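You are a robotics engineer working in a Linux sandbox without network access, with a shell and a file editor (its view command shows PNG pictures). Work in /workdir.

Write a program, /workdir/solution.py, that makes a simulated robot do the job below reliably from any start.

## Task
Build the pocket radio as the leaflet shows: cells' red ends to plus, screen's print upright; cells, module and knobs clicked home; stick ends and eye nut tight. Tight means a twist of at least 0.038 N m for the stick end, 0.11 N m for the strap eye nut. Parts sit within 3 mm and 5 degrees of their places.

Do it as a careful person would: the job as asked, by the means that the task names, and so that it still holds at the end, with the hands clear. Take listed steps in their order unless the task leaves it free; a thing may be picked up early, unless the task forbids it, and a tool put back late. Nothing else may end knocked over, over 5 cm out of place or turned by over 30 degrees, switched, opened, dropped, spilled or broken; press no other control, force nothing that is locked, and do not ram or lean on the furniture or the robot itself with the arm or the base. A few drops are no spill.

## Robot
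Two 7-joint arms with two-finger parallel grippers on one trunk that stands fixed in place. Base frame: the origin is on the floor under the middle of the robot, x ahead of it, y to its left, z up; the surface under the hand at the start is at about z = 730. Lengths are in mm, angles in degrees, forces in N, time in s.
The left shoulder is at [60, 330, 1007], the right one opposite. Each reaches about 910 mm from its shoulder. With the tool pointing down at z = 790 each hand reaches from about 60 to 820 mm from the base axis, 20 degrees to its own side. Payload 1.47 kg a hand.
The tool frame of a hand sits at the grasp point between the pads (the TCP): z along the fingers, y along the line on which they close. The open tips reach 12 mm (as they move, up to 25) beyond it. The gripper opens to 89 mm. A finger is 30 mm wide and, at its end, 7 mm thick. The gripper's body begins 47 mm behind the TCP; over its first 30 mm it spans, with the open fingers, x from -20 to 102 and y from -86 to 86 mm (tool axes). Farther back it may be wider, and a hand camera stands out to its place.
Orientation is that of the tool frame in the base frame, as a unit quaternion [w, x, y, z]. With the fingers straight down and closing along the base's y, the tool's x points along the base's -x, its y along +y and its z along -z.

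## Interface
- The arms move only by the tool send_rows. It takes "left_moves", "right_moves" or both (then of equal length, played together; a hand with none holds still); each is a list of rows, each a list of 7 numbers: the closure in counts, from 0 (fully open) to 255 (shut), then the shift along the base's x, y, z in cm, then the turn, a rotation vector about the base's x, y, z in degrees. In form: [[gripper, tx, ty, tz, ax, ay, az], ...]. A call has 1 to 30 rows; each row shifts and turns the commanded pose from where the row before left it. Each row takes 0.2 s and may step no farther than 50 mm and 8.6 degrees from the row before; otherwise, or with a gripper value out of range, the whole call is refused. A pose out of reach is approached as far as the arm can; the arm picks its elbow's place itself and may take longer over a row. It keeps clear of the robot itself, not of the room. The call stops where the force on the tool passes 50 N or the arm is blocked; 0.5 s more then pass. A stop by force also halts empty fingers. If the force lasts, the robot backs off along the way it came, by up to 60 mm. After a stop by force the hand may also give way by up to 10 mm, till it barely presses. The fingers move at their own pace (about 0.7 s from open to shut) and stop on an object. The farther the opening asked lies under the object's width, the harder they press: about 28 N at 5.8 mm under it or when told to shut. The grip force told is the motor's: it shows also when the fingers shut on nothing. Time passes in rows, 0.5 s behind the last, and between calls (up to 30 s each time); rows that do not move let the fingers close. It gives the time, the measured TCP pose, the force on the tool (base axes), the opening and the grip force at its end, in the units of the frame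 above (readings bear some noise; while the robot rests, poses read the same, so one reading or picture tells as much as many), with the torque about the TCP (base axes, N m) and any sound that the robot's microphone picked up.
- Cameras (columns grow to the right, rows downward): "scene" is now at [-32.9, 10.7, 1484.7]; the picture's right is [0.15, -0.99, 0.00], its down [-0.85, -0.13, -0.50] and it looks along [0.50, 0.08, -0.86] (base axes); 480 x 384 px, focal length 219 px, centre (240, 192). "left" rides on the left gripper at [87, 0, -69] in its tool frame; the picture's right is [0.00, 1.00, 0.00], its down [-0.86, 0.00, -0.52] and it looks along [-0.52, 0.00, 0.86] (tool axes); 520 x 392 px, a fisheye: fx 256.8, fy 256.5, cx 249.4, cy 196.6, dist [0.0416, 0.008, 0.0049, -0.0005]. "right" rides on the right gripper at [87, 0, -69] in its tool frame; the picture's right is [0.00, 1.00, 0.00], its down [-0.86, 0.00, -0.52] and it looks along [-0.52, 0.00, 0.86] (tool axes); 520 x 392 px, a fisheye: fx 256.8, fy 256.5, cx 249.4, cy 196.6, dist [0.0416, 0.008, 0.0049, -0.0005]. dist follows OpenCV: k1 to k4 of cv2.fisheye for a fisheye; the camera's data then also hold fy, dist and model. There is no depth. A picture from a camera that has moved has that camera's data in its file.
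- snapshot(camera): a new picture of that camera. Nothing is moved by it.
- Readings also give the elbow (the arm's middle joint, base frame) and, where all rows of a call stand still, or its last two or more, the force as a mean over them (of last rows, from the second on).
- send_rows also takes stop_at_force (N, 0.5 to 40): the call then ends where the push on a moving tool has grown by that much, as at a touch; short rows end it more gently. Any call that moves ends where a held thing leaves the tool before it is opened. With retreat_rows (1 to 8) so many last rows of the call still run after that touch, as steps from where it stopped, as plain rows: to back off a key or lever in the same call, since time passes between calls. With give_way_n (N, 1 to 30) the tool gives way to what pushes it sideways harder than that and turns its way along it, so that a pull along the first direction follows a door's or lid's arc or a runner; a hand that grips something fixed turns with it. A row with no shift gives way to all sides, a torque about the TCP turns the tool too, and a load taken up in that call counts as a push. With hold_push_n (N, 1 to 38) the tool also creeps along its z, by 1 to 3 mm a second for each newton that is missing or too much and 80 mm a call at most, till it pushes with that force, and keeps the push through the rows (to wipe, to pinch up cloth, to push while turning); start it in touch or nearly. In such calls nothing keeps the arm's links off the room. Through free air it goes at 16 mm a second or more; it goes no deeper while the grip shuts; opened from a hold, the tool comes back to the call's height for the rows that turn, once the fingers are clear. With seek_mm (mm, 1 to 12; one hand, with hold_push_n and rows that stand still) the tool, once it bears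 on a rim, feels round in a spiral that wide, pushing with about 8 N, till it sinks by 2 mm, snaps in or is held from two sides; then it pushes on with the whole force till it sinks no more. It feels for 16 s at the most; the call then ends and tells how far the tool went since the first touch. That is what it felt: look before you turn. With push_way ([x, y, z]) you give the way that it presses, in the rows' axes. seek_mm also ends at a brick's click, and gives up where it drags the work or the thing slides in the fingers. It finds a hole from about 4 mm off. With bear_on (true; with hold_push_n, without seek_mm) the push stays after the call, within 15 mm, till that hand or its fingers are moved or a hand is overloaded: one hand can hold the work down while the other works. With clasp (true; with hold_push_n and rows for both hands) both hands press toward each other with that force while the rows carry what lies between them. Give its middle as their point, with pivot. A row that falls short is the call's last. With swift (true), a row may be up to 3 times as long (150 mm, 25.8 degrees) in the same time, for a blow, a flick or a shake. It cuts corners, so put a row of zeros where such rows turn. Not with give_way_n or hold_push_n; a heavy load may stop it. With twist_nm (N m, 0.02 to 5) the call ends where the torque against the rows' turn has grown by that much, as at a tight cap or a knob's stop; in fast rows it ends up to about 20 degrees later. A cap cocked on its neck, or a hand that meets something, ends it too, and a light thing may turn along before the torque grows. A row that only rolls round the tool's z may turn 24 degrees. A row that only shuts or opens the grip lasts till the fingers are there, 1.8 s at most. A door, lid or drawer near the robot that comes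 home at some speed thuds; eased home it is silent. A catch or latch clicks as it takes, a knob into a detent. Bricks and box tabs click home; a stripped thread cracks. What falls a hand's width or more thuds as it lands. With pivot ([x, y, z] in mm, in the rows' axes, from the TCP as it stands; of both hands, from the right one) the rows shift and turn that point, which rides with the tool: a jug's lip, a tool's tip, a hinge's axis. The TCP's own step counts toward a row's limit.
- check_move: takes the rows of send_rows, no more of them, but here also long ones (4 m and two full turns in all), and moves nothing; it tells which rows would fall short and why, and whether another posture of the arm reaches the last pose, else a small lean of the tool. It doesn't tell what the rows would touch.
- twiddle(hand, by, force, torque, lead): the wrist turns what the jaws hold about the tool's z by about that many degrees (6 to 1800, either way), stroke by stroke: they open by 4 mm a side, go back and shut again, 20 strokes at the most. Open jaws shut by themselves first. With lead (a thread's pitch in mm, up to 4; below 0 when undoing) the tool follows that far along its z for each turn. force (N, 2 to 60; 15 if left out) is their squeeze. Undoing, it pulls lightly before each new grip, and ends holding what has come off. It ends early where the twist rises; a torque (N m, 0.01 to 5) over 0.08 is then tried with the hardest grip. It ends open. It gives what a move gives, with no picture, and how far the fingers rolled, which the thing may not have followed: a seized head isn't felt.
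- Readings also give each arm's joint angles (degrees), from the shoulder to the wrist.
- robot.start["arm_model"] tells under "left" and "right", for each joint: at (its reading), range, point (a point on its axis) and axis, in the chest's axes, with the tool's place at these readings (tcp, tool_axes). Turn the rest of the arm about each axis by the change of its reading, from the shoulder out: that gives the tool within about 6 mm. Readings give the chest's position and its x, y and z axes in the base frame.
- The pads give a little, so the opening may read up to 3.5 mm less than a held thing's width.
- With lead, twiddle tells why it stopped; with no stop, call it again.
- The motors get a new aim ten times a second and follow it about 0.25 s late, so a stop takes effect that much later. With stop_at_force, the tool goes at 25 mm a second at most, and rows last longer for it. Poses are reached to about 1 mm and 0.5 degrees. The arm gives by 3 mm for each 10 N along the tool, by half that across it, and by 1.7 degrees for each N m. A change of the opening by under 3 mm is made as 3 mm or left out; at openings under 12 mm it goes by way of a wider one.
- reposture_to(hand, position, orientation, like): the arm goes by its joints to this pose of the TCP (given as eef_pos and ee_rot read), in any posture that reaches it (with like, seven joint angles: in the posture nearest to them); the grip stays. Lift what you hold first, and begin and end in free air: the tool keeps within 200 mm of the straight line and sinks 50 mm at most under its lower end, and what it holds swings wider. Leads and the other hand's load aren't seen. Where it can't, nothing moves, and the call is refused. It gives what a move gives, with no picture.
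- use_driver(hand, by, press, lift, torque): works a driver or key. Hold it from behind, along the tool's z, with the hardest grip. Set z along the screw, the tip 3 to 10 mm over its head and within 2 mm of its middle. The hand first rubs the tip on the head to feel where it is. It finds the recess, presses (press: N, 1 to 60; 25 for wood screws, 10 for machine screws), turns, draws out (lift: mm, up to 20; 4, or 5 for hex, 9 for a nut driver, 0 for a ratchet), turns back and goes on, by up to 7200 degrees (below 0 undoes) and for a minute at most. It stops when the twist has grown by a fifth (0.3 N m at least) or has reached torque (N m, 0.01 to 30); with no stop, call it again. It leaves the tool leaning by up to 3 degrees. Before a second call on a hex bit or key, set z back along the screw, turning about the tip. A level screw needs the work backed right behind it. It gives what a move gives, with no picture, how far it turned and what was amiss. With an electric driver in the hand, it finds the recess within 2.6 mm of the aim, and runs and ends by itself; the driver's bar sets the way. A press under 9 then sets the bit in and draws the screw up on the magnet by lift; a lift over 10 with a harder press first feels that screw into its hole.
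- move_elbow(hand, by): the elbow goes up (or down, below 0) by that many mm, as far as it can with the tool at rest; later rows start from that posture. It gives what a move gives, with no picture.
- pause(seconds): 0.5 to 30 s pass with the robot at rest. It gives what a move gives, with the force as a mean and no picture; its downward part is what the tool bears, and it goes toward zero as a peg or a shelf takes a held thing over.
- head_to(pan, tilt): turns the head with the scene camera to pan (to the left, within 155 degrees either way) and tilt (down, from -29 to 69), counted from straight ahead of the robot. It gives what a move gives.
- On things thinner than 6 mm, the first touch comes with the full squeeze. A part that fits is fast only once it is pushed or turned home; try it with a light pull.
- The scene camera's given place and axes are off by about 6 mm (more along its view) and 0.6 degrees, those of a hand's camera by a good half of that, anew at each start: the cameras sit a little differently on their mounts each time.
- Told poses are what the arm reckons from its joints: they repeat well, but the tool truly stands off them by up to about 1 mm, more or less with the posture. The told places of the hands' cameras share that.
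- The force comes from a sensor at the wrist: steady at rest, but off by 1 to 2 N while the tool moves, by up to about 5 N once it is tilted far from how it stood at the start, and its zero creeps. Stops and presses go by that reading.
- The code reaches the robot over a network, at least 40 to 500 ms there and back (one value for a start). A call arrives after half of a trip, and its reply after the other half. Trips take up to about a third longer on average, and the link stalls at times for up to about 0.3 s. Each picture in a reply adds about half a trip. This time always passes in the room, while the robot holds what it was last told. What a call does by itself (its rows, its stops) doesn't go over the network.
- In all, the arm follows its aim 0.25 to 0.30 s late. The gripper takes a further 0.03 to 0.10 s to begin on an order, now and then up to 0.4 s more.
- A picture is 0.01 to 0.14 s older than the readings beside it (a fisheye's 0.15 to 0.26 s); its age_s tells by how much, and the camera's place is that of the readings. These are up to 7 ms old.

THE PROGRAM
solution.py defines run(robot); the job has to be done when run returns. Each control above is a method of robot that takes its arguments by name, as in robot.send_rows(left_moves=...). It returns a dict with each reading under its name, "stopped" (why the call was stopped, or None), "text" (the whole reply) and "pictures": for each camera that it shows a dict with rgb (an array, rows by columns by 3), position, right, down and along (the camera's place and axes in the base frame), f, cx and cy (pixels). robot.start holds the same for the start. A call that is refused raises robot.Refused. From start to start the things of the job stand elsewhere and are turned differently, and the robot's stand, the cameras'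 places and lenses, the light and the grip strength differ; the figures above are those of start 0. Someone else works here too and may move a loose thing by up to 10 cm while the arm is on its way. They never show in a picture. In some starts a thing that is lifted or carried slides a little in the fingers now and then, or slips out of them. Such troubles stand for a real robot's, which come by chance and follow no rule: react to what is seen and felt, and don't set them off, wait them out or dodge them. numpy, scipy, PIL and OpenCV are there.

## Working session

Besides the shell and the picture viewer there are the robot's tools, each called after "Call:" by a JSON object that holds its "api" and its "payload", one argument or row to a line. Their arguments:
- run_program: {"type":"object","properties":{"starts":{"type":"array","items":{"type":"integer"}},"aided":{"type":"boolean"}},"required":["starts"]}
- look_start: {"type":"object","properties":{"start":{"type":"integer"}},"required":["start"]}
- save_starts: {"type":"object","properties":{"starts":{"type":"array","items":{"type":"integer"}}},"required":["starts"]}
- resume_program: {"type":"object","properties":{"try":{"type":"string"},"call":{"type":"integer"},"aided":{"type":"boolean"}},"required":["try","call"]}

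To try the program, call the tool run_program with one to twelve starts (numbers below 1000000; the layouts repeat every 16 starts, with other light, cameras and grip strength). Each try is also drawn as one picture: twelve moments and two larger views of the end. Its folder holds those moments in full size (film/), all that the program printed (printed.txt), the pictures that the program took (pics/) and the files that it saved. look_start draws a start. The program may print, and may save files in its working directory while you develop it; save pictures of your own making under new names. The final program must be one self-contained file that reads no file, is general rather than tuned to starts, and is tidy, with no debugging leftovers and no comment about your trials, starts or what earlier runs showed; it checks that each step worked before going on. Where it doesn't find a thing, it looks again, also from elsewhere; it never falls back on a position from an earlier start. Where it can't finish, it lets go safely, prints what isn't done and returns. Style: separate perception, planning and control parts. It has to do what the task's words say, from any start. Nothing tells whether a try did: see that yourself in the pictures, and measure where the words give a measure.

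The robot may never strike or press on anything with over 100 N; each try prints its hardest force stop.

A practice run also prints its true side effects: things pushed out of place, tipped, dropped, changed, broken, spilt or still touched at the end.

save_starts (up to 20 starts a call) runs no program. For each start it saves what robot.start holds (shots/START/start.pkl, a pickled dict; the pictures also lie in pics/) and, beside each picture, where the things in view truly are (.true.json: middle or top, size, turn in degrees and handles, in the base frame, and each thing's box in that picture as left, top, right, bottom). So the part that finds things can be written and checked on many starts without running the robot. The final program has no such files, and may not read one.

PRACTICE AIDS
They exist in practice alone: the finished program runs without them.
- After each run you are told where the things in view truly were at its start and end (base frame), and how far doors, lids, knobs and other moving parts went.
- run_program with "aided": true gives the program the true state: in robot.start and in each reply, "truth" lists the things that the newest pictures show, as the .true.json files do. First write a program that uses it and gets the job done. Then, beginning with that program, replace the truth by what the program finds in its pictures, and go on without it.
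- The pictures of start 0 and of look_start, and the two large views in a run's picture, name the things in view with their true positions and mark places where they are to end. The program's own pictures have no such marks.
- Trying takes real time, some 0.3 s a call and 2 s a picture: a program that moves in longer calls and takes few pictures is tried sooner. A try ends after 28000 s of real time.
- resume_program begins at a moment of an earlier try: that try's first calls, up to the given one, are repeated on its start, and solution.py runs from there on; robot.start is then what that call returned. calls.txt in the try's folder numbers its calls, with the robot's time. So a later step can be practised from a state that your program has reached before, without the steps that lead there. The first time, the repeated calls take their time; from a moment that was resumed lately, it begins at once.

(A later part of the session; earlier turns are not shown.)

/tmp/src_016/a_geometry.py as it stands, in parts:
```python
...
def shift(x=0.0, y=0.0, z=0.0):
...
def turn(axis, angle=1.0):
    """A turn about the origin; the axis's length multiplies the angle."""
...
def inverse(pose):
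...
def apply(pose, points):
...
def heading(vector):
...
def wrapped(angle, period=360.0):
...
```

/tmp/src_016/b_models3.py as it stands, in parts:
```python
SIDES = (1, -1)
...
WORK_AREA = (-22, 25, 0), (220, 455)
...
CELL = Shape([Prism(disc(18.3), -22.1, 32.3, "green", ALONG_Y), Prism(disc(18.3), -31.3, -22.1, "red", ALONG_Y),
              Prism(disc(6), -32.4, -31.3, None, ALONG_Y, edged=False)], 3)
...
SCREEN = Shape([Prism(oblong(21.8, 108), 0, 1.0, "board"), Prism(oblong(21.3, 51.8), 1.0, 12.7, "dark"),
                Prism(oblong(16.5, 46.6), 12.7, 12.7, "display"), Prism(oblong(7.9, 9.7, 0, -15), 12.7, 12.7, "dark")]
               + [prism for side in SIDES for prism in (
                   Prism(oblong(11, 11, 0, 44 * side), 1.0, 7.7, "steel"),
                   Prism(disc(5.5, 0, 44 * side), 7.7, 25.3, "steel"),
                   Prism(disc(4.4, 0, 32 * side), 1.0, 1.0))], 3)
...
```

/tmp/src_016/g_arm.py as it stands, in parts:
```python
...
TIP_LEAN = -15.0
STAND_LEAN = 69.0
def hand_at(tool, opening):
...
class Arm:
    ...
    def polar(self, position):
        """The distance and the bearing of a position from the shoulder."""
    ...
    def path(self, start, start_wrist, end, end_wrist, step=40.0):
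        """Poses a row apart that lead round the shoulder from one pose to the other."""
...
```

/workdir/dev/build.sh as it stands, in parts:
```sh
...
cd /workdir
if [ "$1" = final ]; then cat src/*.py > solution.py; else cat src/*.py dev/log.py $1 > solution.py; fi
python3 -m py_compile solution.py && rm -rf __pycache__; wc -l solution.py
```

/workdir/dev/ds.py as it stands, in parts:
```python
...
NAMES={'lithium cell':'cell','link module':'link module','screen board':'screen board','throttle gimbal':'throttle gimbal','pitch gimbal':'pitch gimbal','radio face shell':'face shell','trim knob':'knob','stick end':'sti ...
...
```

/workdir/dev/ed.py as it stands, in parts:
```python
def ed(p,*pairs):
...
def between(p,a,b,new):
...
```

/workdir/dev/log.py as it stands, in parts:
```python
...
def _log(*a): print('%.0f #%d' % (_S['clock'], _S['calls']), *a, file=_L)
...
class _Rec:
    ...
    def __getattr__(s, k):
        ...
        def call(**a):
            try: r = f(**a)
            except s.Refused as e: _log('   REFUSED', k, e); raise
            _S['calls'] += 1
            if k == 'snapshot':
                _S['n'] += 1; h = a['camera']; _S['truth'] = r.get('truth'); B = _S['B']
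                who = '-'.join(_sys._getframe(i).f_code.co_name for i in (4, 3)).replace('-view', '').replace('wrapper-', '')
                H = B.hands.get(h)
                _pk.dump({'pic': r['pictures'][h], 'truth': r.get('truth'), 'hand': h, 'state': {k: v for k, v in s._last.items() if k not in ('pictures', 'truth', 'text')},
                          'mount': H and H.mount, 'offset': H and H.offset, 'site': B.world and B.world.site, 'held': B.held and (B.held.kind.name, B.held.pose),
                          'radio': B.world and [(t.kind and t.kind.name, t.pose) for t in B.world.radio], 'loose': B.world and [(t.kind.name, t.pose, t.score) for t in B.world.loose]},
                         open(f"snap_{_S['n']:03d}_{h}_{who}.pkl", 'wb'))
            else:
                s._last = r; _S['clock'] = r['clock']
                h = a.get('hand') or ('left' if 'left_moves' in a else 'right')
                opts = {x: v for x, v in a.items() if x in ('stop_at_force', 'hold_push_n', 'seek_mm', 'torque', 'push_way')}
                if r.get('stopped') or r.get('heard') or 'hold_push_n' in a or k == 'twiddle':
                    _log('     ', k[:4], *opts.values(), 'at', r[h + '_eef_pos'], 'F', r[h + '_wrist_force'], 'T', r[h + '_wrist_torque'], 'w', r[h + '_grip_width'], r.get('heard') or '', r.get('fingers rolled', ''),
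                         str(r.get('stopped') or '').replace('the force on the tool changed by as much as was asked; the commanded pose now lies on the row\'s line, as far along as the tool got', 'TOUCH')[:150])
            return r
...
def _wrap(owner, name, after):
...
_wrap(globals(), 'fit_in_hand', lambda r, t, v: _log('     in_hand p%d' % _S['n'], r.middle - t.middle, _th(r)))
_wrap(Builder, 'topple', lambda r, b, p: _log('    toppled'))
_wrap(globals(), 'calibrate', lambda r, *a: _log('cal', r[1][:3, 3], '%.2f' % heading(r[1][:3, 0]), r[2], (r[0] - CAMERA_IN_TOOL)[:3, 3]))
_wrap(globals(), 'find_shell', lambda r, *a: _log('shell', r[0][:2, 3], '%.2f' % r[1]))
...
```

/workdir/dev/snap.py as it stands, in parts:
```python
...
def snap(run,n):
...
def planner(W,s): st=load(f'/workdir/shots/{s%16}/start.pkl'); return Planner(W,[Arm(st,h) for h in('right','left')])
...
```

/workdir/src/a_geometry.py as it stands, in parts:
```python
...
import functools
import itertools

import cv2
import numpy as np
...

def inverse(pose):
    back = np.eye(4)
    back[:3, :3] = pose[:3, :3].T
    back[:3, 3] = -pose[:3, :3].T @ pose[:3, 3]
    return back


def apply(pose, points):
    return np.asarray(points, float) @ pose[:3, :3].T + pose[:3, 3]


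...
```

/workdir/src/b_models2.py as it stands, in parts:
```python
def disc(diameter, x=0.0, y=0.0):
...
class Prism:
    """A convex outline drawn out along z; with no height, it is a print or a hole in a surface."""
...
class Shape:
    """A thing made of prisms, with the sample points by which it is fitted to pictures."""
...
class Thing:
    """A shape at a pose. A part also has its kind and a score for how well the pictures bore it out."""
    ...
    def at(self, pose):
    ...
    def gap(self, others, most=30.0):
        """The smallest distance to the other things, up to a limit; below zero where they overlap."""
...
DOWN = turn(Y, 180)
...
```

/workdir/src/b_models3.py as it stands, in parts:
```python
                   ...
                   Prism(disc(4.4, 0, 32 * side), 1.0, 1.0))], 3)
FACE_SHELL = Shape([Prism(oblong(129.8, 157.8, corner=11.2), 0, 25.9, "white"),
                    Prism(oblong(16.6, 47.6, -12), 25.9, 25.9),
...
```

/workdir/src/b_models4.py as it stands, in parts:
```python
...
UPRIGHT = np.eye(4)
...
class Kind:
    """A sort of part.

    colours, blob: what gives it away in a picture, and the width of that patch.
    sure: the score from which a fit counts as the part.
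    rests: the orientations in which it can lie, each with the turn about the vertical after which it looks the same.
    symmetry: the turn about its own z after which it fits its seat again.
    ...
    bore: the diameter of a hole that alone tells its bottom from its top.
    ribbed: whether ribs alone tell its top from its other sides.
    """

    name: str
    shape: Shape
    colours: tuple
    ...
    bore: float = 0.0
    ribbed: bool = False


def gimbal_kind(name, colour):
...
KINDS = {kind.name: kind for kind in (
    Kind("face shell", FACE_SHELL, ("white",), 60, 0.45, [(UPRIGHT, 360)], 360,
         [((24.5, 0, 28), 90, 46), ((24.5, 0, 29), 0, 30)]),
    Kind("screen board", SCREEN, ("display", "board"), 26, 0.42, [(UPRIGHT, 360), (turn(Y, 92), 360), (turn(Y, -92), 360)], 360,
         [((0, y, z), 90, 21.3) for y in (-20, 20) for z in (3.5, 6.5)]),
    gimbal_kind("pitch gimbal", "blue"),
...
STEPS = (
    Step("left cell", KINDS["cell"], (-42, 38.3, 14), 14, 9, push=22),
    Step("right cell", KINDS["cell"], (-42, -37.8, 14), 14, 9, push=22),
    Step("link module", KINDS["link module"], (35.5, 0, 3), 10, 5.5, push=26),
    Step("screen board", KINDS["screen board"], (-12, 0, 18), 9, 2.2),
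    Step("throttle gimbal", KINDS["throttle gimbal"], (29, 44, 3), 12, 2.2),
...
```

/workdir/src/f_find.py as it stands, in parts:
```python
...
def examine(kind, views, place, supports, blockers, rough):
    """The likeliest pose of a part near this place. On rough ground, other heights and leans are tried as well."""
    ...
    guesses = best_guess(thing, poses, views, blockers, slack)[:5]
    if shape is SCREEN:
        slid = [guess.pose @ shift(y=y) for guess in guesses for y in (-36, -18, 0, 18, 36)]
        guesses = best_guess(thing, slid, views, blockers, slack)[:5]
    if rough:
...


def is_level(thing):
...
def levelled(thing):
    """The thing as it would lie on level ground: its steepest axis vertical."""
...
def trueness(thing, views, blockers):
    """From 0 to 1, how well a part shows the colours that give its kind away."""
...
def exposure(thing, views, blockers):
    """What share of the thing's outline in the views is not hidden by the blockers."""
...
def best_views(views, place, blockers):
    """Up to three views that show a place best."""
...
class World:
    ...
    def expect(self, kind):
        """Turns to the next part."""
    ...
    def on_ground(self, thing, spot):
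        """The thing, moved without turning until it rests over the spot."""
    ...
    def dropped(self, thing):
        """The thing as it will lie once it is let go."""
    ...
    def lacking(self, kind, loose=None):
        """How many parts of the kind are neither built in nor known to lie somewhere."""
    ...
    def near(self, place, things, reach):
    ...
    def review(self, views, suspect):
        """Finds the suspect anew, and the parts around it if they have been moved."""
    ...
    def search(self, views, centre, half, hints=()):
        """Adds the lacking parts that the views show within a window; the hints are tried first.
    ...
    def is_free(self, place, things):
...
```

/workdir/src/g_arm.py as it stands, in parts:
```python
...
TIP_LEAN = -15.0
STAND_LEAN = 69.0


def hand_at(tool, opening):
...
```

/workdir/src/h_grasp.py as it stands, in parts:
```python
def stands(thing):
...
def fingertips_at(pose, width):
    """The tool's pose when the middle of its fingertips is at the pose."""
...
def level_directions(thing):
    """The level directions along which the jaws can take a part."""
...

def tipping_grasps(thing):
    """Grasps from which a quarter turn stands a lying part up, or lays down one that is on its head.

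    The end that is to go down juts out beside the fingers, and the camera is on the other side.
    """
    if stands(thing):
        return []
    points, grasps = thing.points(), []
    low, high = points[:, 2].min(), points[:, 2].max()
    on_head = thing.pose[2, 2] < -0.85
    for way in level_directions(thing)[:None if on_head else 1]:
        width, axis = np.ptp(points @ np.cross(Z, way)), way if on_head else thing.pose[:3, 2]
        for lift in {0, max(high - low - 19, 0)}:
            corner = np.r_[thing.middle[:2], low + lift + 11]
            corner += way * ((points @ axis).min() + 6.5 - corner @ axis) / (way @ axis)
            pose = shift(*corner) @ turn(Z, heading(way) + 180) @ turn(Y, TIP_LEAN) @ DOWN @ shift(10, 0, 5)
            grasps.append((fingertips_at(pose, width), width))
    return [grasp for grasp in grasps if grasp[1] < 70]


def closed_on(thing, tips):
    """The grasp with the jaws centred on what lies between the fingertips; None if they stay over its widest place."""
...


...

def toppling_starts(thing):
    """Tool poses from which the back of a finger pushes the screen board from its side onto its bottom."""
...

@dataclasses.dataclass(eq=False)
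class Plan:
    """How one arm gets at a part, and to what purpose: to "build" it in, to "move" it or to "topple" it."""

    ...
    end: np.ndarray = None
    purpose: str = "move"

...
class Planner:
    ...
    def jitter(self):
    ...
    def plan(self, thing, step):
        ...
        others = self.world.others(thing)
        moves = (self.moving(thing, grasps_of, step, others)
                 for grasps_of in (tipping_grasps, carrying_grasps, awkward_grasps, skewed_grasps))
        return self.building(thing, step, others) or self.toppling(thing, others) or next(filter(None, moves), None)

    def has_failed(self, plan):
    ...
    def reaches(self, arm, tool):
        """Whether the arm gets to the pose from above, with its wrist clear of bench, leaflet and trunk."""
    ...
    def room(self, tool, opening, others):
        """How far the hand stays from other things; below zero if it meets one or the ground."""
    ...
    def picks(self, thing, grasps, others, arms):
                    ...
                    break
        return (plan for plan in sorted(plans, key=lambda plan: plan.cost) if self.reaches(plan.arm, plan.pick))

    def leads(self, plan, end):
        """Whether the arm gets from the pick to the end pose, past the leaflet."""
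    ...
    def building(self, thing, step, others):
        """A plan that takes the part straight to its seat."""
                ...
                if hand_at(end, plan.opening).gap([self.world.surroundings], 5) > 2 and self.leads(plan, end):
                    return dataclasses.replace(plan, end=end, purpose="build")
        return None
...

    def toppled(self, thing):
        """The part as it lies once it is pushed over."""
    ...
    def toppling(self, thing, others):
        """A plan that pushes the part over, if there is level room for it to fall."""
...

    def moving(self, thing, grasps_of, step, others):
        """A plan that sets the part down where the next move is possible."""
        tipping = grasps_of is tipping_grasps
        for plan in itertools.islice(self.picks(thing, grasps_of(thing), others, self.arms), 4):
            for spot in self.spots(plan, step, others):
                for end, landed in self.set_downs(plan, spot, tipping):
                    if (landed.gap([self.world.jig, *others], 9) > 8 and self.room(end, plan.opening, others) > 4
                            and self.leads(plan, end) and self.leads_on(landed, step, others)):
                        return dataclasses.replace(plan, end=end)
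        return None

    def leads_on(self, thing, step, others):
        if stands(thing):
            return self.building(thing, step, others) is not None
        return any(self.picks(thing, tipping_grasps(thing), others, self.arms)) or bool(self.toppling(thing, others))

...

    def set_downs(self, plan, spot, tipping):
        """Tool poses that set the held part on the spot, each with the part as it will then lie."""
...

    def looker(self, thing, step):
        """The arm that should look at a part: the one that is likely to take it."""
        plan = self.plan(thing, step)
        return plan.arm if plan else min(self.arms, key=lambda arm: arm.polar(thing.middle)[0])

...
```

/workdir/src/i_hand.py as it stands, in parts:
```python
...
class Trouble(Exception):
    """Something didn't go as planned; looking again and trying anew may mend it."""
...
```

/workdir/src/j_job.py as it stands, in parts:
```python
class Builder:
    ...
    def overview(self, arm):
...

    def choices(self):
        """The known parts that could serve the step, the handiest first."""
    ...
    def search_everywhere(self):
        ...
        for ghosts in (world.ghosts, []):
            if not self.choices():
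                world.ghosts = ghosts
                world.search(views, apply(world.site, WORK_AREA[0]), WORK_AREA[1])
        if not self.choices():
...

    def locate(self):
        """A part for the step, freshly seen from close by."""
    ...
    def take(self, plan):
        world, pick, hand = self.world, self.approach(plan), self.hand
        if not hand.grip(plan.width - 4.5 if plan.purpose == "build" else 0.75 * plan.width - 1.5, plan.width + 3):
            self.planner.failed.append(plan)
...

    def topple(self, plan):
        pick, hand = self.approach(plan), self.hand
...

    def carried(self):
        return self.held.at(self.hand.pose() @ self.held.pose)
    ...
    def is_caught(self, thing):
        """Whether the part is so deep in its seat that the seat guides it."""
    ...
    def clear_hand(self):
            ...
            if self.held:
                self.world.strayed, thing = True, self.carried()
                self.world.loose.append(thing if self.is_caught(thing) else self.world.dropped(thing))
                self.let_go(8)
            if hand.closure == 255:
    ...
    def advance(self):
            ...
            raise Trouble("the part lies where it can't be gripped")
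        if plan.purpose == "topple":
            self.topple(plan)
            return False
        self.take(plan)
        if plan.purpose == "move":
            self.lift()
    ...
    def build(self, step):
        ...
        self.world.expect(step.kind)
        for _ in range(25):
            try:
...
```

```bash
cd /workdir && cat dev/ed.py dev/snap.py dev/test_plan.py dev/test_edge.py dev/draw.py dev/show.py; grep -h "took" runs/016_*/log.txt | awk '{print $5,$9}' | sort | uniq -c | sort -k3n | head -12
```

```text
def ed(p,*pairs):
    p='/workdir/'+p; s=open(p).read()
    for a,b in zip(pairs[::2],pairs[1::2]):
        assert s.count(a)>=1,('missing',p,a)
        s=s.replace(a,b)
    open(p,'w').write(s)
def between(p,a,b,new):
    p='/workdir/'+p; s=open(p).read(); i=s.index(a); j=s.index(b,i) if b else len(s)
    open(p,'w').write(s[:i]+new+s[j:])
import sys; sys.path.insert(0,'/workdir/dev')
from ds import *
def snap(run,n):
    f=glob.glob(f'/workdir/runs/{run}/snap_{n:03d}_*')[0]; d=load(f); h=d['hand']
    v=View(d['pic'],np.array(d['state'][h+'_eef_pos'])+d['offset'],d['state'][h+'_grip_width'],d['mount']); v.d=d; v.truth=d['truth']; v.hand=h
    if d['site'] is not None: v.balance(d['site'])
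    return v
def world(v):
    d=v.d; W=World(d['site'])
    for k,p in d['radio'][1:]: W.radio.append(Thing(KINDS[k].shape,p,KINDS[k]))
    W.loose=[Thing(KINDS[k].shape,p,KINDS[k],sc) for k,p,sc in d['loose']]; return W
def planner(W,s): st=load(f'/workdir/shots/{s%16}/start.pkl'); return Planner(W,[Arm(st,h) for h in('right','left')])
def held(v): k,p=v.d['held']; return Thing(KINDS[k].shape,v.tool@p,KINDS[k])
import sys; sys.path.insert(0,'/workdir/dev')
from ds import *
import time,json
def true_things(T):
    out=[]
    for t in T:
        if t['name'] not in NAMES: continue
        K=KINDS[NAMES[t['name']]]; k=K.name; c=np.array(t['centre'],float)
        R=turn(Z,t['yaw']+90) if k in('cell','screen board','face shell','link module') else turn(Z,t['yaw'])
        if t['tilt']>60 and k!='cell': R=turn(Z,t['yaw'])@turn(Y,t['tilt'])
        out.append(Thing(K.shape,shift(*c)@R@shift(*-K.shape.middle),K))
    return out
S={**load('/workdir/dev/survey0.pkl'),**load('/workdir/dev/survey1.pkl')}
cal=load('/workdir/dev/cal.pkl'); rng=np.random.default_rng(1)
for s in range(int(sys.argv[1]),16,2):
    st=load(f'/workdir/shots/{s}/start.pkl'); site=cal[s,'left'][1]; W=World(site); arms=[Arm(st,h) for h in('left','right')]
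    T={(t['name'],tuple(t['centre'])):t for v in views(s,'survey') for t in v.truth}
    th=true_things(T.values()); P=Planner(W,arms); t0=time.time()
    for i,t in enumerate(th):
        m=[p for k,p in S[s] if k==t.kind.name and norm(apply(p,t.shape.middle)-t.middle)<5]
        if m and t.shape.radius>30: th[i]=t.at(m[0])
        else:
            pts=t.points(); th[i]=t.at(shift(z=(ground_under(pts,W.floor)-pts[:,2]).max())@t.pose) if abs((ground_under(pts,W.floor)-pts[:,2]).max())<2 else t
    W.loose=th; out=[]
    for step in STEPS:
        o=''
        for n in range(4):
            plans=[p for p in (P.plan(t,step) for t in W.loose if t.kind is step.kind) if p]
            if not plans: o+='!'; print([((t.middle-site[:3,3]).round(),tilt(t.pose),[(round(hand_at(g,w+10).gap(W.floor,1),1),round(P.room(g,w+10,W.others(t)),1),[int(P.reaches(a,g)) for a in arms]) for g,w in building_grasps(t)]) for t in W.loose if t.kind is step.kind],site[:2,3]); W.loose.remove([t for t in W.loose if t.kind is step.kind][0]); break
            if len(sys.argv)>2 and not any((p.purpose=="build") or p.end[2,2]>-.6 for p in plans):
                for t in W.loose:
                    if t.kind is step.kind:
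                        print('  ',step.name,(t.middle-site[:3,3]).round(),'site',site[:2,3].round(),'tilt %.0f'%tilt(t.pose),[(round(hand_at(g,w+10).gap(W.floor,1),1),round(P.room(g,w+10,W.others(t)),1),[int(P.reaches(a,g)) for a in arms],[round(a.wrist_angle(g)) for a in arms]) for g,w in (tipping_grasps(t) or building_grasps(t))[:4]])
            p=min(plans,key=lambda p:p.cost-500*(p.purpose=="build")); P.active=p.arm; W.loose.remove(p.thing); c=p.arm.side[0]
            o+=(c.upper() if (p.purpose=="build") else c+('t' if p.end[2,2]>-.6 else 's'))+('' if p.opening-p.width>13 else str(round(p.opening-p.width)))
            if (p.purpose=="build"): break
            if len(sys.argv)>3: print(step.name,(p.end[:3,3]-site[:3,3]).round(),p.arm.posture(p.end).round())
            u=levelled(p.thing.at(p.end@inverse(p.pick)@p.thing.pose)); W.loose.append(W.on_ground(u,u.middle))
        W.radio.append(Thing(step.kind.shape,W.seat(step),step.kind)); out.append(o)
    print(s,' '.join(out),'t %.0f'%(time.time()-t0))
import sys; sys.path.insert(0,'/workdir/dev')
from snap import *
import time
v=snap('016_start37',65); rng=np.random.default_rng(int(sys.argv[1]))
for k,st,rests in (('eye nut',7,(1,3)),('knob',8,(0,1)),('stick end',10,(0,)),('cell',0,(0,)),('link module',2,(0,1)),('screen board',3,(0,1))):
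  out=''; t0=time.time()
  for i in range(8):
    W=world(v); W.loose=[]; P=planner(W,37); K=KINDS[k]
    if st<7: W.radio=W.radio[:1]
    t=Thing(K.shape,turn(Z,rng.uniform(0,360))@K.rests[rng.choice(rests)][0],K); side=i%2
    c=apply(W.site,(-300,rng.uniform(120,300)*rng.choice((-1,1)),0) if side else (rng.uniform(-100,60),400*rng.choice((-1,1)),0)); t=W.on_ground(t,c); L=apply(inverse(W.site),t.points())
    d=(-185.3-L[:,0].max(),0,0) if side else (0,np.sign(c[1])*(320.3-np.abs(L[:,1]).min()),0); t=t.at(shift(*d)@t.pose); W.loose=[t]
    p=P.plan(t,STEPS[st]); out+=' '+(p.purpose[0]+('%.0f'%p.width) if p else '!%s'%t.middle[:2].round())
  print(k,out,'%.0fs'%(time.time()-t0))
from snap import *
def draw(V,things,name='/workdir/pics/tmp.png',at=None,size=150,px=300,n=4):
    ims=[]
    for t in things:
        for v in V:
            w=Virt(v,t.middle if at is None else at,max(size if at is not None else 0,t.shape.radius*2.8,60),px); P=outline_in(v,t)[0]
            if len(P): w.dots(P,(255,0,255),.8)
            ims.append(w.text('%s %.2f t%.0f'%(t.kind.name[:6],t.score,tilt(t.pose))).im)
    save(name,grid(ims,min(n,len(ims))))
import sys; sys.path.insert(0,'/workdir/dev')
from snap import *
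ims=[]
for a in sys.argv[1:]:
    run,n=a.split(':'); v=snap(run,int(n)); im=v.rgb.clip(0,255).astype(np.uint8).copy()
    W=world(v)
    for t in W.loose+([held(v)] if v.d['held'] else []):
        for p in outline_in(v,t)[1]: im[int(round(p[1])),int(round(p[0]))]=(255,0,255)
    cv2.putText(im,a,(4,14),0,.5,(255,0,0),1); ims.append(im)
    st=v.d['state']; print(a,st[v.hand+'_eef_pos'],st[v.hand+'_joint angles'],st[v.hand+'_elbow'])
while len(ims)%2 and len(ims)>1: ims.append(ims[0]*0)
cv2.imwrite('/workdir/pics/tmp.png',(np.vstack([np.hstack(ims[i:i+2]) for i in range(0,len(ims),2)]))[...,::-1])
      4 builds 12.2
      4 moves 12.2
      2 builds 12.4
      3 moves 12.4
      6 builds 12.5
      8 moves 12.5
      2 builds 12.6
      2 moves 12.6
      1 moves 15.5
      2 builds 15.5
      2 builds 15.6
      1 moves 15.7
```

```bash
cd /workdir && cp -r src /tmp/src_017 && cat > /tmp/e1.py <<'EOF'
import sys; sys.path.insert(0,'/workdir/dev')
from ed import *
between('src/a_geometry.py','def inverse(pose):','def apply(','''def inverse(pose):
    return np.linalg.inv(pose)


''')
# toppling out, shaft tipping in
between('src/h_grasp.py','def toppling_starts','@dataclasses.dataclass','''GRASP_FAMILIES = tipping_grasps, carrying_grasps, awkward_grasps, skewed_grasps


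''')
between('src/h_grasp.py','    def toppled(self','    def moving(','')
between('src/h_grasp.py','def tipping_grasps','def closed_on','''def tipping_grasps(thing):
    """Grasps from which a quarter turn stands a lying part up, or lays down one that is on its head.

    The end that is to go down juts out beside the fingers, and the camera is on the other side.
    """
    if stands(thing):
        return []
    low, on_head, grasps = thing.points()[:, 2].min(), thing.pose[2, 2] < -0.85, []
    pieces = [Thing(handle, thing.pose) for handle in thing.kind.handles if not on_head] or [thing]
    for piece, way in itertools.product(pieces, level_directions(thing)[:None if on_head else 1]):
        points = piece.points()
        width, axis = np.ptp(points @ np.cross(Z, way)), way if on_head else thing.pose[:3, 2]
        for height in {low, max(points[:, 2].max() - 19, low)}:
            corner = np.r_[piece.middle[:2], height + 11]
            corner += way * ((points @ axis).min() + 6.5 - corner @ axis) / (way @ axis)
            pose = shift(*corner) @ turn(Z, heading(way) + 180) @ turn(Y, TIP_LEAN) @ DOWN @ shift(10, 0, 5)
            grasps.append((fingertips_at(pose, width), width))
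    return [grasp for grasp in grasps if grasp[1] < 70]


''')
ed('src/h_grasp.py',
'''    """How one arm gets at a part, and to what purpose: to "build" it in, to "move" it or to "topple" it."""''',
'''    """How one arm takes a part and where the tool then goes: to the seat if it builds, else to a better place."""''',
'''    purpose: str = "move"''','''    builds: bool = False''',
'end=end, purpose="build")','end=end, builds=True)',
'''        moves = (self.moving(thing, grasps_of, step, others)
                 for grasps_of in (tipping_grasps, carrying_grasps, awkward_grasps, skewed_grasps))
        return self.building(thing, step, others) or self.toppling(thing, others) or next(filter(None, moves), None)
''','''        moves = (self.moving(thing, grasps_of, step, others) for grasps_of in GRASP_FAMILIES)
        return self.building(thing, step, others) or next(filter(None, moves), None)

    def sketch(self, thing, step):
        """How a part would probably be taken, without thinking the move through; or None."""
        others = self.world.others(thing)
        picks = (plan for grasps_of in GRASP_FAMILIES[:3] for plan in self.picks(thing, grasps_of(thing), others, self.arms))
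        return self.building(thing, step, others) or next(picks, None)
''',
'''        return any(self.picks(thing, tipping_grasps(thing), others, self.arms)) or bool(self.toppling(thing, others))''',
'''        return any(self.picks(thing, tipping_grasps(thing), others, self.arms))''',
'''        plan = self.plan(thing, step)
        return plan.arm if plan''','''        plan = self.sketch(thing, step)
        return plan.arm if plan''',
'''        return (plan for plan in sorted(plans, key=lambda plan: plan.cost) if self.reaches(plan.arm, plan.pick))''',
'''        return (plan for plan in sorted(plans, key=lambda plan: plan.cost)[:150] if self.reaches(plan.arm, plan.pick))''')
between('src/h_grasp.py','    def moving(','    def leads_on(','''    def moving(self, thing, grasps_of, step, others):
        """A plan that sets the part down where the next move is possible, if one is found in good time."""
        plans = list(itertools.islice(self.picks(thing, grasps_of(thing), others, self.arms), 4))
        for plan in plans:
            deadline = time.process_time() + THINKING_TIME / len(plans)
            for end, landed in self.set_downs(plan, self.spots(plan, step, others), grasps_of is tipping_grasps):
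                if (landed.gap([self.world.jig, *others], 9) > 8 and self.room(end, plan.opening, others) > 4
                        and self.leads(plan, end) and self.leads_on(landed, step, others)):
                    return dataclasses.replace(plan, end=end)
                if time.process_time() > deadline:
                    break
        return None

''')
between('src/h_grasp.py','    def set_downs(','    def looker(','''    def set_downs(self, plan, spots, tipping):
        """Tool poses that set the held part on the spots, each with the part as it will then lie."""
        arm, thing = plan.arm, plan.thing
        held = inverse(plan.pick) @ thing.pose
        if tipping:
            choices = [(spot, turn(Z, arm.polar(spot)[1] + arm.sign * yaw) @ turn(Y, STAND_LEAN) @ DOWN @ held)
                       for spot in spots for yaw in (88, 72, 105)]
        else:
            square = heading(level_directions(thing)[0])
            yaws = sorted(np.arange(0, 360, 30) - square, key=lambda yaw: abs(wrapped(yaw)) + self.jitter())
            attitudes = [levelled(thing).pose] + [thing.pose] * (not is_level(thing))
            choices = [(spot, turn(Z, yaw) @ attitude) for some in (yaws[:4], yaws[4:])
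                       for spot in spots for attitude in attitudes for yaw in some]
        for spot, pose in choices:
            lowered = self.world.on_ground(thing.at(pose), spot)
            yield lowered.pose @ inverse(held), self.world.dropped(lowered)

''')
ed('src/h_grasp.py','STAND_LEAN = 69.0\n','STAND_LEAN = 69.0\nTHINKING_TIME = 16.0\n')
ed('src/a_geometry.py','import itertools\n','import itertools\nimport time\n')
ed('src/b_models4.py','''    ribbed: whether ribs alone tell its top from its other sides.
''','''    ribbed: whether ribs alone tell its top from its other sides.
    handles: the pieces by which it is stood up, if it is too wide for the jaws as a whole.
''','''    ribbed: bool = False
''','''    ribbed: bool = False
    handles: tuple = ()
''',
'''    Kind("screen board", SCREEN, ("display", "board"), 26, 0.42, [(UPRIGHT, 360), (turn(Y, 92), 360), (turn(Y, -92), 360)], 360,
         [((0, y, z), 90, 21.3) for y in (-20, 20) for z in (3.5, 6.5)]),''',
'''    Kind("screen board", SCREEN, ("display", "board"), 26, 0.42, [(turn(Y, roll), 360) for roll in (0, 92, -92)], 360,
         [((0, y, z), 90, 21.3) for y in (-20, 20) for z in (3.5, 6.5)], handles=SHAFTS),''')
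ed('src/b_models3.py','FACE_SHELL = Shape','SHAFTS = tuple(Shape([Prism(disc(5.5, 0, 44 * side), 12, 25.3)]) for side in SIDES)\nFACE_SHELL = Shape')
between('src/j_job.py','    def topple(self','    def carried(','')
ed('src/j_job.py','''        if plan.purpose == "topple":
            self.topple(plan)
            return False
''','','if plan.purpose == "move":','if not plan.builds:','if plan.purpose == "build" else','if plan.builds else')
between('src/j_job.py','    def choices(self','    def locate(','''    def known(self):
        return [thing for thing in self.world.loose if thing.kind is self.step.kind]

    def choice(self):
        """The known part that serves the step best. One that was dropped or lies on the radio goes first."""
        def rank(thing):
            plan = self.planner.sketch(thing, self.step)
            cost = plan.cost - 500 * plan.builds - 300 * thing.score if plan else 1e4 - thing.score
            return not self.is_caught(thing), thing.score > 0, self.world.is_free(thing.middle, self.world.radio), cost

        things = self.known()
        return min(things, key=rank) if len(things) > 1 else things[0]

    def is_missing(self):
        """Whether a part has to be searched for: none is known, or one got lost and might be in the way."""
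        return not self.known() or self.world.strayed and self.world.lacking(self.step.kind) > 0

    def search_everywhere(self):
        world = self.world
        arms = sorted(self.planner.arms, key=lambda arm: arm is not self.planner.active)
        views = [view for arm in arms for view in self.overview(arm)]
        for ghosts in (world.ghosts, []):
            if self.is_missing():
                world.ghosts = ghosts
                world.search(views, apply(world.site, WORK_AREA[0]), WORK_AREA[1])
        if self.is_missing():
            world.lenience = min(world.lenience + 0.04, 0.16)
            raise Trouble("the part wasn't found")

''')
ed('src/j_job.py','''        if not self.choices():
            self.search_everywhere()
        suspect = self.choices()[0]''','''        if self.is_missing():
            self.search_everywhere()
        suspect = self.choice()''',
'''                self.world.strayed, thing = True, self.carried()
''','''                self.world.strayed, thing = True, self.carried()
                thing.score = 0.0
''','range(25)','range(20)')
ed('src/f_find.py','''    if shape is SCREEN:
        slid = [guess.pose @ shift(y=y) for guess in guesses for y in (-36, -18, 0, 18, 36)]
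''','''    if shape in (SCREEN, CELL):
        slid = [guess.pose @ shift(y=y * shape.radius) @ turn(Z, yaw)
                for guess in guesses[:4] for y in (-0.64, -0.32, 0, 0.32, 0.64) for yaw in (0, 180)]
''')
ed('dev/log.py',"_wrap(Builder, 'topple', lambda r, b, p: _log('    toppled'))\n",'','p.purpose',"'build' if p.builds else 'move'",
"""            _S['calls'] += 1
""","""            _S['calls'] += 1
            if _tm.time() - _T0 > _LIMIT: _log('ABORT real time'); raise SystemExit
""","_TN = {","_T0 = _tm.time(); _LIMIT = 2400\n_TN = {")
ed('dev/test_plan.py','p.purpose=="build"','p.builds'); ed('dev/test_edge.py','p.purpose[0]',"'mb'[p.builds]")
EOF
python3 /tmp/e1.py && export OMP_NUM_THREADS=1 && (python3 dev/test_plan.py 0 > /tmp/p0.txt 2>&1 & python3 dev/test_plan.py 1 > /tmp/p1.txt 2>&1; wait; cat /tmp/p0.txt /tmp/p1.txt | cut -c1-200)
```

```text
Traceback (most recent call last):
  File "/tmp/e1.py", line 91, in <module>
    ed('src/h_grasp.py','STAND_LEAN = 69.0\n','STAND_LEAN = 69.0\nTHINKING_TIME = 16.0\n')
    ~~^^^^^^^^^^^^^^^^^^^^^^^^^^^^^^^^^^^^^^^^^^^^^^^^^^^^^^^^^^^^^^^^^^^^^^^^^^^^^^^^^^^^
  File "/workdir/dev/ed.py", line 4, in ed
    assert s.count(a)>=1,('missing',p,a)
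           ^^^^^^^^^^^^^
AssertionError: ('missing', '/workdir/src/h_grasp.py', 'STAND_LEAN = 69.0\n')
```

```bash
cd /workdir && cp /tmp/src_017/* src/ && sed -i "s#ed('src/h_grasp.py','STAND_LEAN#ed('src/g_arm.py','STAND_LEAN#" /tmp/e1.py && python3 /tmp/e1.py && export OMP_NUM_THREADS=1 && (python3 dev/test_plan.py 0 > /tmp/p0.txt 2>&1 & python3 dev/test_plan.py 1 > /tmp/p1.txt 2>&1; wait; cat /tmp/p0.txt /tmp/p1.txt | cut -c1-200)
```

```text
0 L L R R R R L ltL L R rsrtR ltL t 2
2 L L R R R R L rsrtR R L ltL rsrtR t 3
4 L L L R R R L ltL R R lsltL ltL t 2
6 L L7 rt7R R R R L lsltL L rsR lsltL rtR t 4
8 L L R R R R L rtR R R ltL ltL t 2
10 L L R R R R L rtR R L lsltL ltL t 2
12 L lsL R R R R L rsrtR R L rtR rtR t 3
14 L L7 R R R R L ltL L R lsltL ltR t 3
1 L L L R R R L lsltL L R rtR lsltL t 3
3 L lsL R R R R L ltL L R rtR ltL t 2
5 L L L R R L L lsltL R R rtR ltL t 3
7 L L L R R R L rtR R R lsltL ltL t 3
9 L lsL R R R R L rtR R L rsrtR ltR t 4
11 L L R R R L L lsltL L R lsltL ltL t 4
13 L L10 R R10 R R L rtR R lsL ltL ltR t 4
15 L R R R R R L ltL R lsL ltL ltR t 3
```

```bash
cd /workdir && export OMP_NUM_THREADS=1 && cat > /tmp/t2.py <<'EOF'
import sys; sys.path.insert(0,'/workdir/dev')
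from snap import *
import time
v=snap('016_start37',65); rng=np.random.default_rng(3)
K=KINDS['screen board']
for i in range(10):
    W=world(v); W.loose=[]; W.radio=W.radio[:4]; P=planner(W,37)
    t=Thing(K.shape,turn(Z,rng.uniform(0,360))@K.rests[1+i%2][0],K); t=W.on_ground(t,apply(W.site,(rng.uniform(-160,60),rng.uniform(150,300)*rng.choice((-1,1)),0))); W.loose=[t]
    t0=time.time(); out=''
    for n in range(4):
        p=P.plan(t,STEPS[3])
        if not p: out+=' !'; break
        out+=' %s%s w%.0f+%.0f self%.1f'%(p.arm.side[0],'mB'[p.builds],p.width,p.opening-p.width,hand_at(p.pick,p.opening).gap([t],9))
        if p.builds: break
        t=W.dropped(t.at(p.end@inverse(p.pick)@t.pose)); W.loose=[t]
    print((t.middle-W.site[:3,3]).round(),out,'%.1fs'%(time.time()-t0))
# worst case: nothing feasible afterwards
W=world(v); W.loose=[]; P=planner(W,37); P.leads_on=lambda *a: P.building(*a) and False
for k,st in (('cell',0),('knob',8),('screen board',3)):
    K=KINDS[k]; t=W.on_ground(Thing(K.shape,K.rests[-1][0],K),apply(W.site,(-100,200,0))); W.loose=[t]; P.builders=lambda s:[]
    t0=time.time(); print(k,P.plan(t,STEPS[st]),time.time()-t0)
    t=W.on_ground(t,np.array([1000,0,0.])); W.loose=[t]; t0=time.time(); print(k,P.plan(t,STEPS[st]),time.time()-t0, P.sketch(t,STEPS[st]),time.time()-t0)
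EOF
(python3 /tmp/t2.py > /tmp/p0.txt 2>&1 & python3 dev/test_edge.py 1 > /tmp/p1.txt 2>&1; wait; cat /tmp/p0.txt /tmp/p1.txt | cut -c1-200)
```

```text
[-10. 235.  13.]  lm w5+14 self1.6 lB w21+14 self6.6 0.3s
[-10. 220.  13.]  lm w5+14 self1.6 lB w21+14 self6.6 0.2s
[-115. -170.   13.]  rm w6+14 self1.1 rB w21+14 self6.6 0.2s
[-115. -230.   13.]  rm w6+14 self1.1 rB w21+14 self6.6 0.2s
[-115. -200.   13.]  rm w6+14 self1.1 rB w21+14 self6.6 0.2s
[-10. 190.  13.]  lm w6+14 self1.1 lB w21+14 self6.6 0.2s
[-115. -200.   13.]  rm w6+14 self1.1 rB w21+14 self6.6 0.2s
[-10. 235.  13.]  lm w5+14 self1.6 lB w21+14 self6.6 0.2s
[-115. -200.   13.]  rm w6+14 self1.1 rB w21+14 self6.6 0.2s
[-115. -185.   13.]  rm w6+14 self1.1 rB w21+14 self6.6 0.2s
cell None 52.17582368850708
cell None 1.236840009689331 None 1.9543700218200684
knob None 35.64249539375305
knob None 1.7041611671447754 None 2.6776468753814697
screen board None 50.765199422836304
screen board None 1.0327813625335693 None 1.556929588317871
eye nut  m26 m19 m18 m16 m18 m18 m16 m25 5s
knob  m16 m12 m16 m16 m12 m15 m14 m16 3s
stick end  m21 m19 m13 m21 m21 m13 m13 m19 5s
cell  m65 m65 b18 b18 m18 b18 m65 b18 1s
link module  m23 m23 m23 m25 b24 b24 m23 b24 1s
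screen board  m6 b21 m6 m6 m6 b21 m6 b21 1s
```

```bash
cd /workdir && sed -i 's/44 \* side), 12, 25.3/44 * side), 13.5, 25.3/' src/b_models3.py && grep -n -A14 "DROP left cell" runs/017_start48/log.txt | cut -c1-220 | head -40; ls runs/017_start48 | grep -E "snap_0(2[0-9])"; grep -n -B2 -A22 "DROP left stick" runs/017_start49/log.txt | cut -c1-200; ls runs/017_start49 | grep -E "snap_(03[3-6]|22[6-9]|23[0-9])"
```

```text
11:118 #71 DROP left cell over radio [423.9  98.1 858. ]
12-123 #73 !!! the part slipped out of the fingers
13-134 #81      track p24 d [ 1.1  1.  -0. ] [0.  0.  0.5] shell [443.7  27.  767.7] y0 t0 sc0.81
14-134 #81 !!! the part isn't where it was expected
15-146 #88 LEFT CELL p26 cell [269.7 263.9 750.1] y-111 t0 sc0.92 | err [-0.3 -0.1  0.1] y158.0 t9
16-158 #93     hover p27 [ 0.3  0.5 -0. ] cell [270.  264.4 750.1] y-111 t0 sc0.90 | err [-0.   0.4  0.1] y158.0 t9
17-167 #98     took left build open +14 w 18.0 off [-0.1 -0.5  0.1] [ 17. -23.   1. 179.   0.  25.  -4.]
18-174 #101      in_hand p28 [-0.   0.1  0.8] cell [401.7  65.1 780.2] y0 t1 sc0.75 | err [-0.3  1.1  0.2] y-90.0 t10
19-174 #101      track p28 d [-0.2 -0.5  0. ] [ 0.  -0.   0.2] shell [443.5  26.5 767.7] y1 t0 sc0.87
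20-180 #106       send 3 at [401.7, 64.4, 791.3] F [-0.7, -0.2, 0.6] T [0.05, -0.08, 0.01] w 18.0   stopped in row 2 (left hand): TOUCH
21-180 #106       height 16.9 [-0.  -0.1]
22-185 #107       send 3 at [402.2, 64.4, 791.1] F [0.5, -0.4, 2.7] T [0.03, -0.11, -0.01] w 18.0   
23-185 #107       height 16.7 [ 0.5 -0.2]
24-185 #108      in_hand p29 [-0.   0.1 -0. ] cell [401.6  64.2 771.7] y1 t0 sc0.75 | err [-0.4  1.2  0.7] y-90.0 t10
25-185 #108       height 16.7 [ 0.4 -0.2]
snap_020_left_look_at.pkl
snap_021_left_look_at.pkl
snap_022_left_approach.pkl
snap_023_left_look_at.pkl
snap_024_left_look_at.pkl
snap_025_left_look_at.pkl
snap_026_left_look_at.pkl
snap_027_left_approach.pkl
snap_028_left_aim.pkl
snap_029_left_enter.pkl
550-2896 #1543     hover p228 [-0.2 -0.2 -0. ] stick end [ 348.9 -146.9  749.7] y3 t0 sc0.55 | err [ 0.9  0.1 -0.3] y-60.0 t0
551-2903 #1547     took right build open +14 w 12.5 off [0.5 0.3 0.3] [ 29.   1.   3. 156.  -0.  24. 121.]
552:2905 #1548 DROP left stick end over radio [557.4 108.9 858. ]
553-2910 #1550 !!! the part slipped out of the fingers
554-2963 #1562      mark 0.15 [ 0.7 -0.7  0. ]
555-2963 #1562      mark 0.44 [-0.8  0.6 -0. ]
556-2971 #1566      mark 2.98 [-0.8  0.6 -0. ]
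557-2971 #1566 LEFT STICK END p232 stick end [282.9 183.  736.2] y-39 t90 sc0.55 | err [-0.1  0.   0.2] y57.0 t90
558-2982 #1573     hover p233 [ 0.4 -0.2 -0. ] stick end [283.4 182.9 736.2] y-33 t90 sc0.66 | err [ 0.4 -0.1  0.2] y57.0 t90
559-2987 #1575     took left move open +14 w 17.6 off [-0.2 -0.5  0.1] [ 36.  -8.  -1. 170.   0.  19. -93.]
560-2994 #1578       send 3 at [342.2, 69.7, 767.7] F [0.6, -0.4, -0.4] T [0.09, 0.04, 0.05] w 17.6   stopped in row 11 (left hand): TOUCH
561-3042 #1591      mark -0.24 [ 0.9 -0.5  0. ]
562-3042 #1591      mark 1.95 [-0.9  0.5 -0. ]
563-3050 #1595      mark 3.75 [-0.9  0.5 -0. ]
564-3050 #1595 LEFT STICK END p237 stick end [348.7  79.9 747.2] y-28 t90 sc0.64 | err [ 0.7 -0.1  0.2] y60.0 t90
565-3060 #1600     hover p238 [-0.6  0.4 -0. ] stick end [348.2  80.4 747.2] y-32 t90 sc0.80 | err [0.2 0.4 0.2] y60.0 t90
566-3063 #1601       send 4 at [359.5, 74.4, 769.3] F [0.3, -0.7, -0.5] T [0.1, 0.02, 0.03] w 26.2   stopped in row 9 (left hand): TOUCH
567-3065 #1603     took left move open +14 w 12.5 off [-0.8 -0.1 -0.8] [ 38.  16.   1. 131.   4.  48.   9.]
568-3076 #1606       send 3 at [476.0, 188.6, 765.3] F [0.2, -0.6, -0.5] T [-0.07, 0.02, 0.01] w 12.5   stopped in row 11 (left hand): TOUCH
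569-3117 #1615      mark -0.51 [-0. -0.  1.]
570-3117 #1615      mark 0.78 [-0. -0.  1.]
571-3117 #1615 LEFT STICK END p240 stick end [468.2 169.5 749.8] y-2 t0 sc0.60 | err [ 0.2 -0.5 -0.2] y-101.0 t0
572-3127 #1618     hover p241 [-0.2 -0.1 -0. ] stick end [468.1 169.3 749.8] y-1 t0 sc0.57 | err [ 0.1 -0.7 -0.2] y-101.0 t0
573-3135 #1623       align [ 0.5 -0.4  0.5] [-0.1 -0.1 -0.1]
574-3136 #1624     took left build open +14 w 12.5 off [-0.5 -0.1 -0.3] [ 25.  15.  -3. 136.   2.  30. -72.]
snap_033_left_approach.pkl
snap_034_left_look_at.pkl
snap_035_left_look_at.pkl
snap_036_left_approach.pkl
snap_226_right_look_at.pkl
snap_227_right_look_at.pkl
snap_228_right_approach.pkl
snap_229_right_look_at.pkl
snap_230_right_look_at.pkl
snap_231_right_right_way_up.pkl
snap_232_right_right_way_up.pkl
snap_233_left_approach.pkl
snap_234_left_look_at.pkl
snap_235_left_look_at.pkl
snap_236_left_right_way_up.pkl
snap_237_left_right_way_up.pkl
snap_238_left_approach.pkl
snap_239_left_look_at.pkl
```

```bash
cd /workdir && export OMP_NUM_THREADS=1 && python3 dev/show.py 017_start48:23 017_start48:24 017_start49:229 017_start49:230 && cat > /tmp/t3.py <<'EOF'
import sys; sys.path.insert(0,'/workdir/dev')
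from snap import *
for run,n,nm in (('017_start48',24,'lithium cell'),('017_start49',35,'lithium cell'),('017_start49',230,'stick end')):
    v=snap(run,n); print(run,[(t['centre'],t['yaw'],t['tilt']) for t in v.truth if t['name']==nm], [(k,p[:3,3].round()) for k,p,s in v.d['loose'] if NAMES[nm]==k], v.d['radio'][0][1].round(2)[:3])
EOF
python3 /tmp/t3.py
```

```text
017_start48:23 [423.4, 98.6, 838.1] [13.7, 4.5, 18.8, 135.3, -1.9, 40.6, -156.8] [127.0, 295.8, 1294.8]
017_start48:24 [423.7, 98.4, 838.0] [17.2, 4.7, 15.2, 134.8, -1.5, 41.0, -77.0] [126.7, 295.1, 1295.0]
017_start49:229 [283.0, 183.6, 838.3] [62.4, 25.5, 4.7, 105.2, -2.8, 49.4, -153.6] [137.0, -174.2, 1249.0]
017_start49:230 [282.7, 183.3, 838.4] [74.5, 25.7, -9.0, 105.2, 5.3, 49.6, -79.0] [113.8, -165.0, 1249.1]
017_start48 [([417.0, 51.0, 753.0], 143.0, 117), ([270.0, 264.0, 750.0], 158.0, 9)] [('cell', array([271., 263., 750.])), ('cell', array([424.,  98., 758.]))] [[  1.     0.     0.   442.59]
 [ -0.     1.     0.    26.05]
 [  0.     0.     1.   741.  ]]
017_start49 [([405.0, 217.0, 750.0], 162.0, 9), ([452.0, 63.0, 755.0], -90.0, 153)] [('cell', array([430., 223., 750.]))] [[  1.     0.01   0.   493.67]
 [ -0.01   1.     0.    25.12]
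 [ -0.    -0.     1.   741.  ]]
017_start49 [([283.0, 183.0, 736.0], 57.0, 90), ([555.0, 146.0, 747.0], -104.0, 90)] [('stick end', array([291., 179., 736.])), ('stick end', array([558., 109., 748.]))] [[  1.02  -0.    -0.   493.57]
 [  0.     1.22   0.    27.19]
 [ -0.     0.     1.15 739.83]]
```

View /workdir/pics/tmp.png

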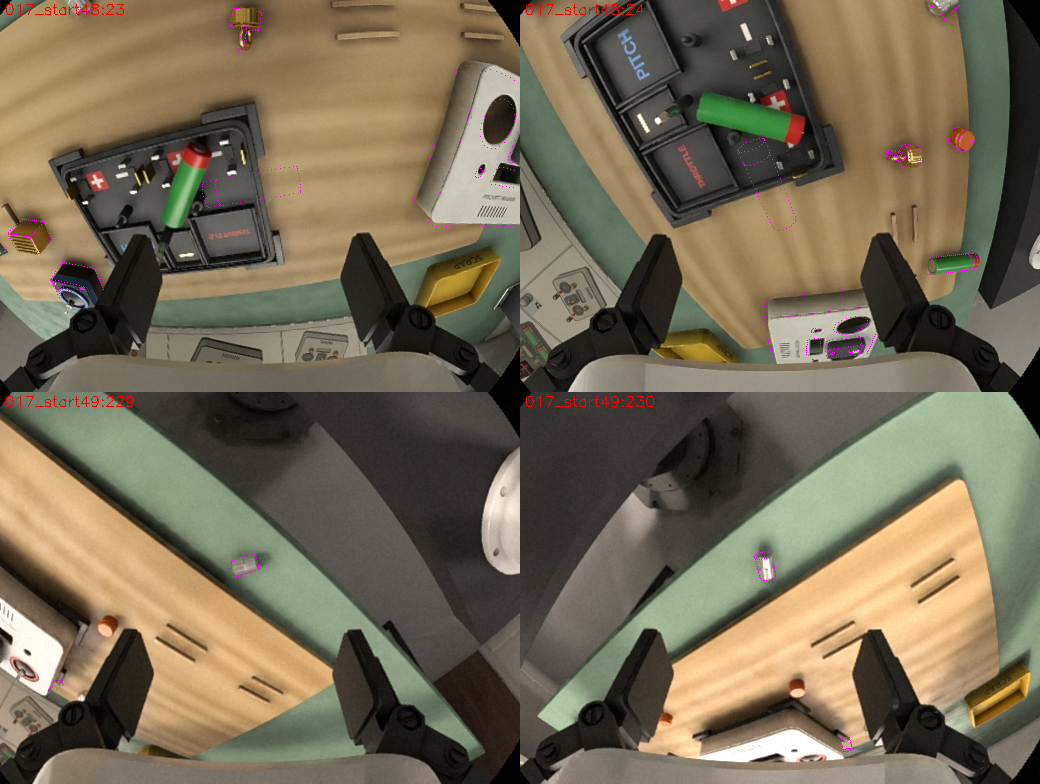

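```bash
cd /workdir && export OMP_NUM_THREADS=1 && cat > /tmp/t4.py <<'EOF'
import sys; sys.path.insert(0,'/workdir/dev')
from snap import *
import ds,time
K=KINDS['cell']
for run,a,b in (('017_start48',23,24),('017_start49',34,35)):
    V=[snap(run,a),snap(run,b)]; W=world(V[1]); W.expect(K); W.strayed=True
    sus=[t for t in W.loose if t.kind is K][-1]
    tp=W.try_place
    def spy(kind,views,place,things):
        r=tp(kind,views,place,things)
        if kind is K:
            blockers=W.near(place,things,70+kind.shape.radius); vs=best_views(views,place,blockers); beneath=W.near(place,things,.5*kind.shape.radius)
            f=examine(kind,vs,place,W.floor+beneath,blockers,bool(beneath))
            print('  place',place.round(),'raw',f.middle.round(1),'%.2f'%f.score,'yaw %.0f'%heading(f.pose[:3,1]),'true %.2f'%trueness(f,vs,blockers),'exp %.2f'%exposure(f,vs,blockers),'gapfloor %.1f'%f.gap(W.floor[:2],3),'->',r and round(r.score,2))
        return r
    W.try_place=spy; t0=time.time(); W.review(V,sus)
    print(run,[(t.middle.round(1),round(t.score,2),round(heading(t.pose[:3,1]))) for t in W.loose if t.kind is K],time.time()-t0)
EOF
python3 /tmp/t4.py
```

```text
  place [424.  98. 758.] raw [415.9  81.  740.3] 0.33 yaw -179 true 0.00 exp 0.03 gapfloor -12.2 -> NoneTraceback (most recent call last):
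  File "/tmp/t4.py", line 16, in <module>
    W.try_place=spy; t0=time.time(); W.review(V,sus)
                                     ~~~~~~~~^^^^^^^
  File "src", line 937, in review
  File "src", line 951, in search
  File "/tmp/t4.py", line 13, in spy
    f=examine(kind,vs,place,W.floor+beneath,blockers,bool(beneath))
  File "src", line 789, in examine
  File "src", line 806, in settle
ValueError: max() iterable argument is empty
```

```bash
cd /workdir && export OMP_NUM_THREADS=1 && sed -i "s/            f=examine/            if not vs: print('  place',place.round(),'no views'); return r\n            f=examine/" /tmp/t4.py && python3 /tmp/t4.py
```

```text
  place [424.  98. 758.] raw [415.9  81.  740.3] 0.33 yaw -179 true 0.00 exp 0.03 gapfloor -12.2 -> None
  place [426.  48. 741.] no views
017_start48 [(array([270.5, 263.5, 750.1]), np.float64(0.79), -21)] 3.7429635524749756
  place [430. 223. 750.] raw [405.2 217.1 750.1] 0.94 yaw -19 true 0.97 exp 1.00 gapfloor -0.0 -> 0.89
017_start49 [(array([405.2, 217.1, 750.1]), np.float64(0.89), -19)] 3.293926954269409
```

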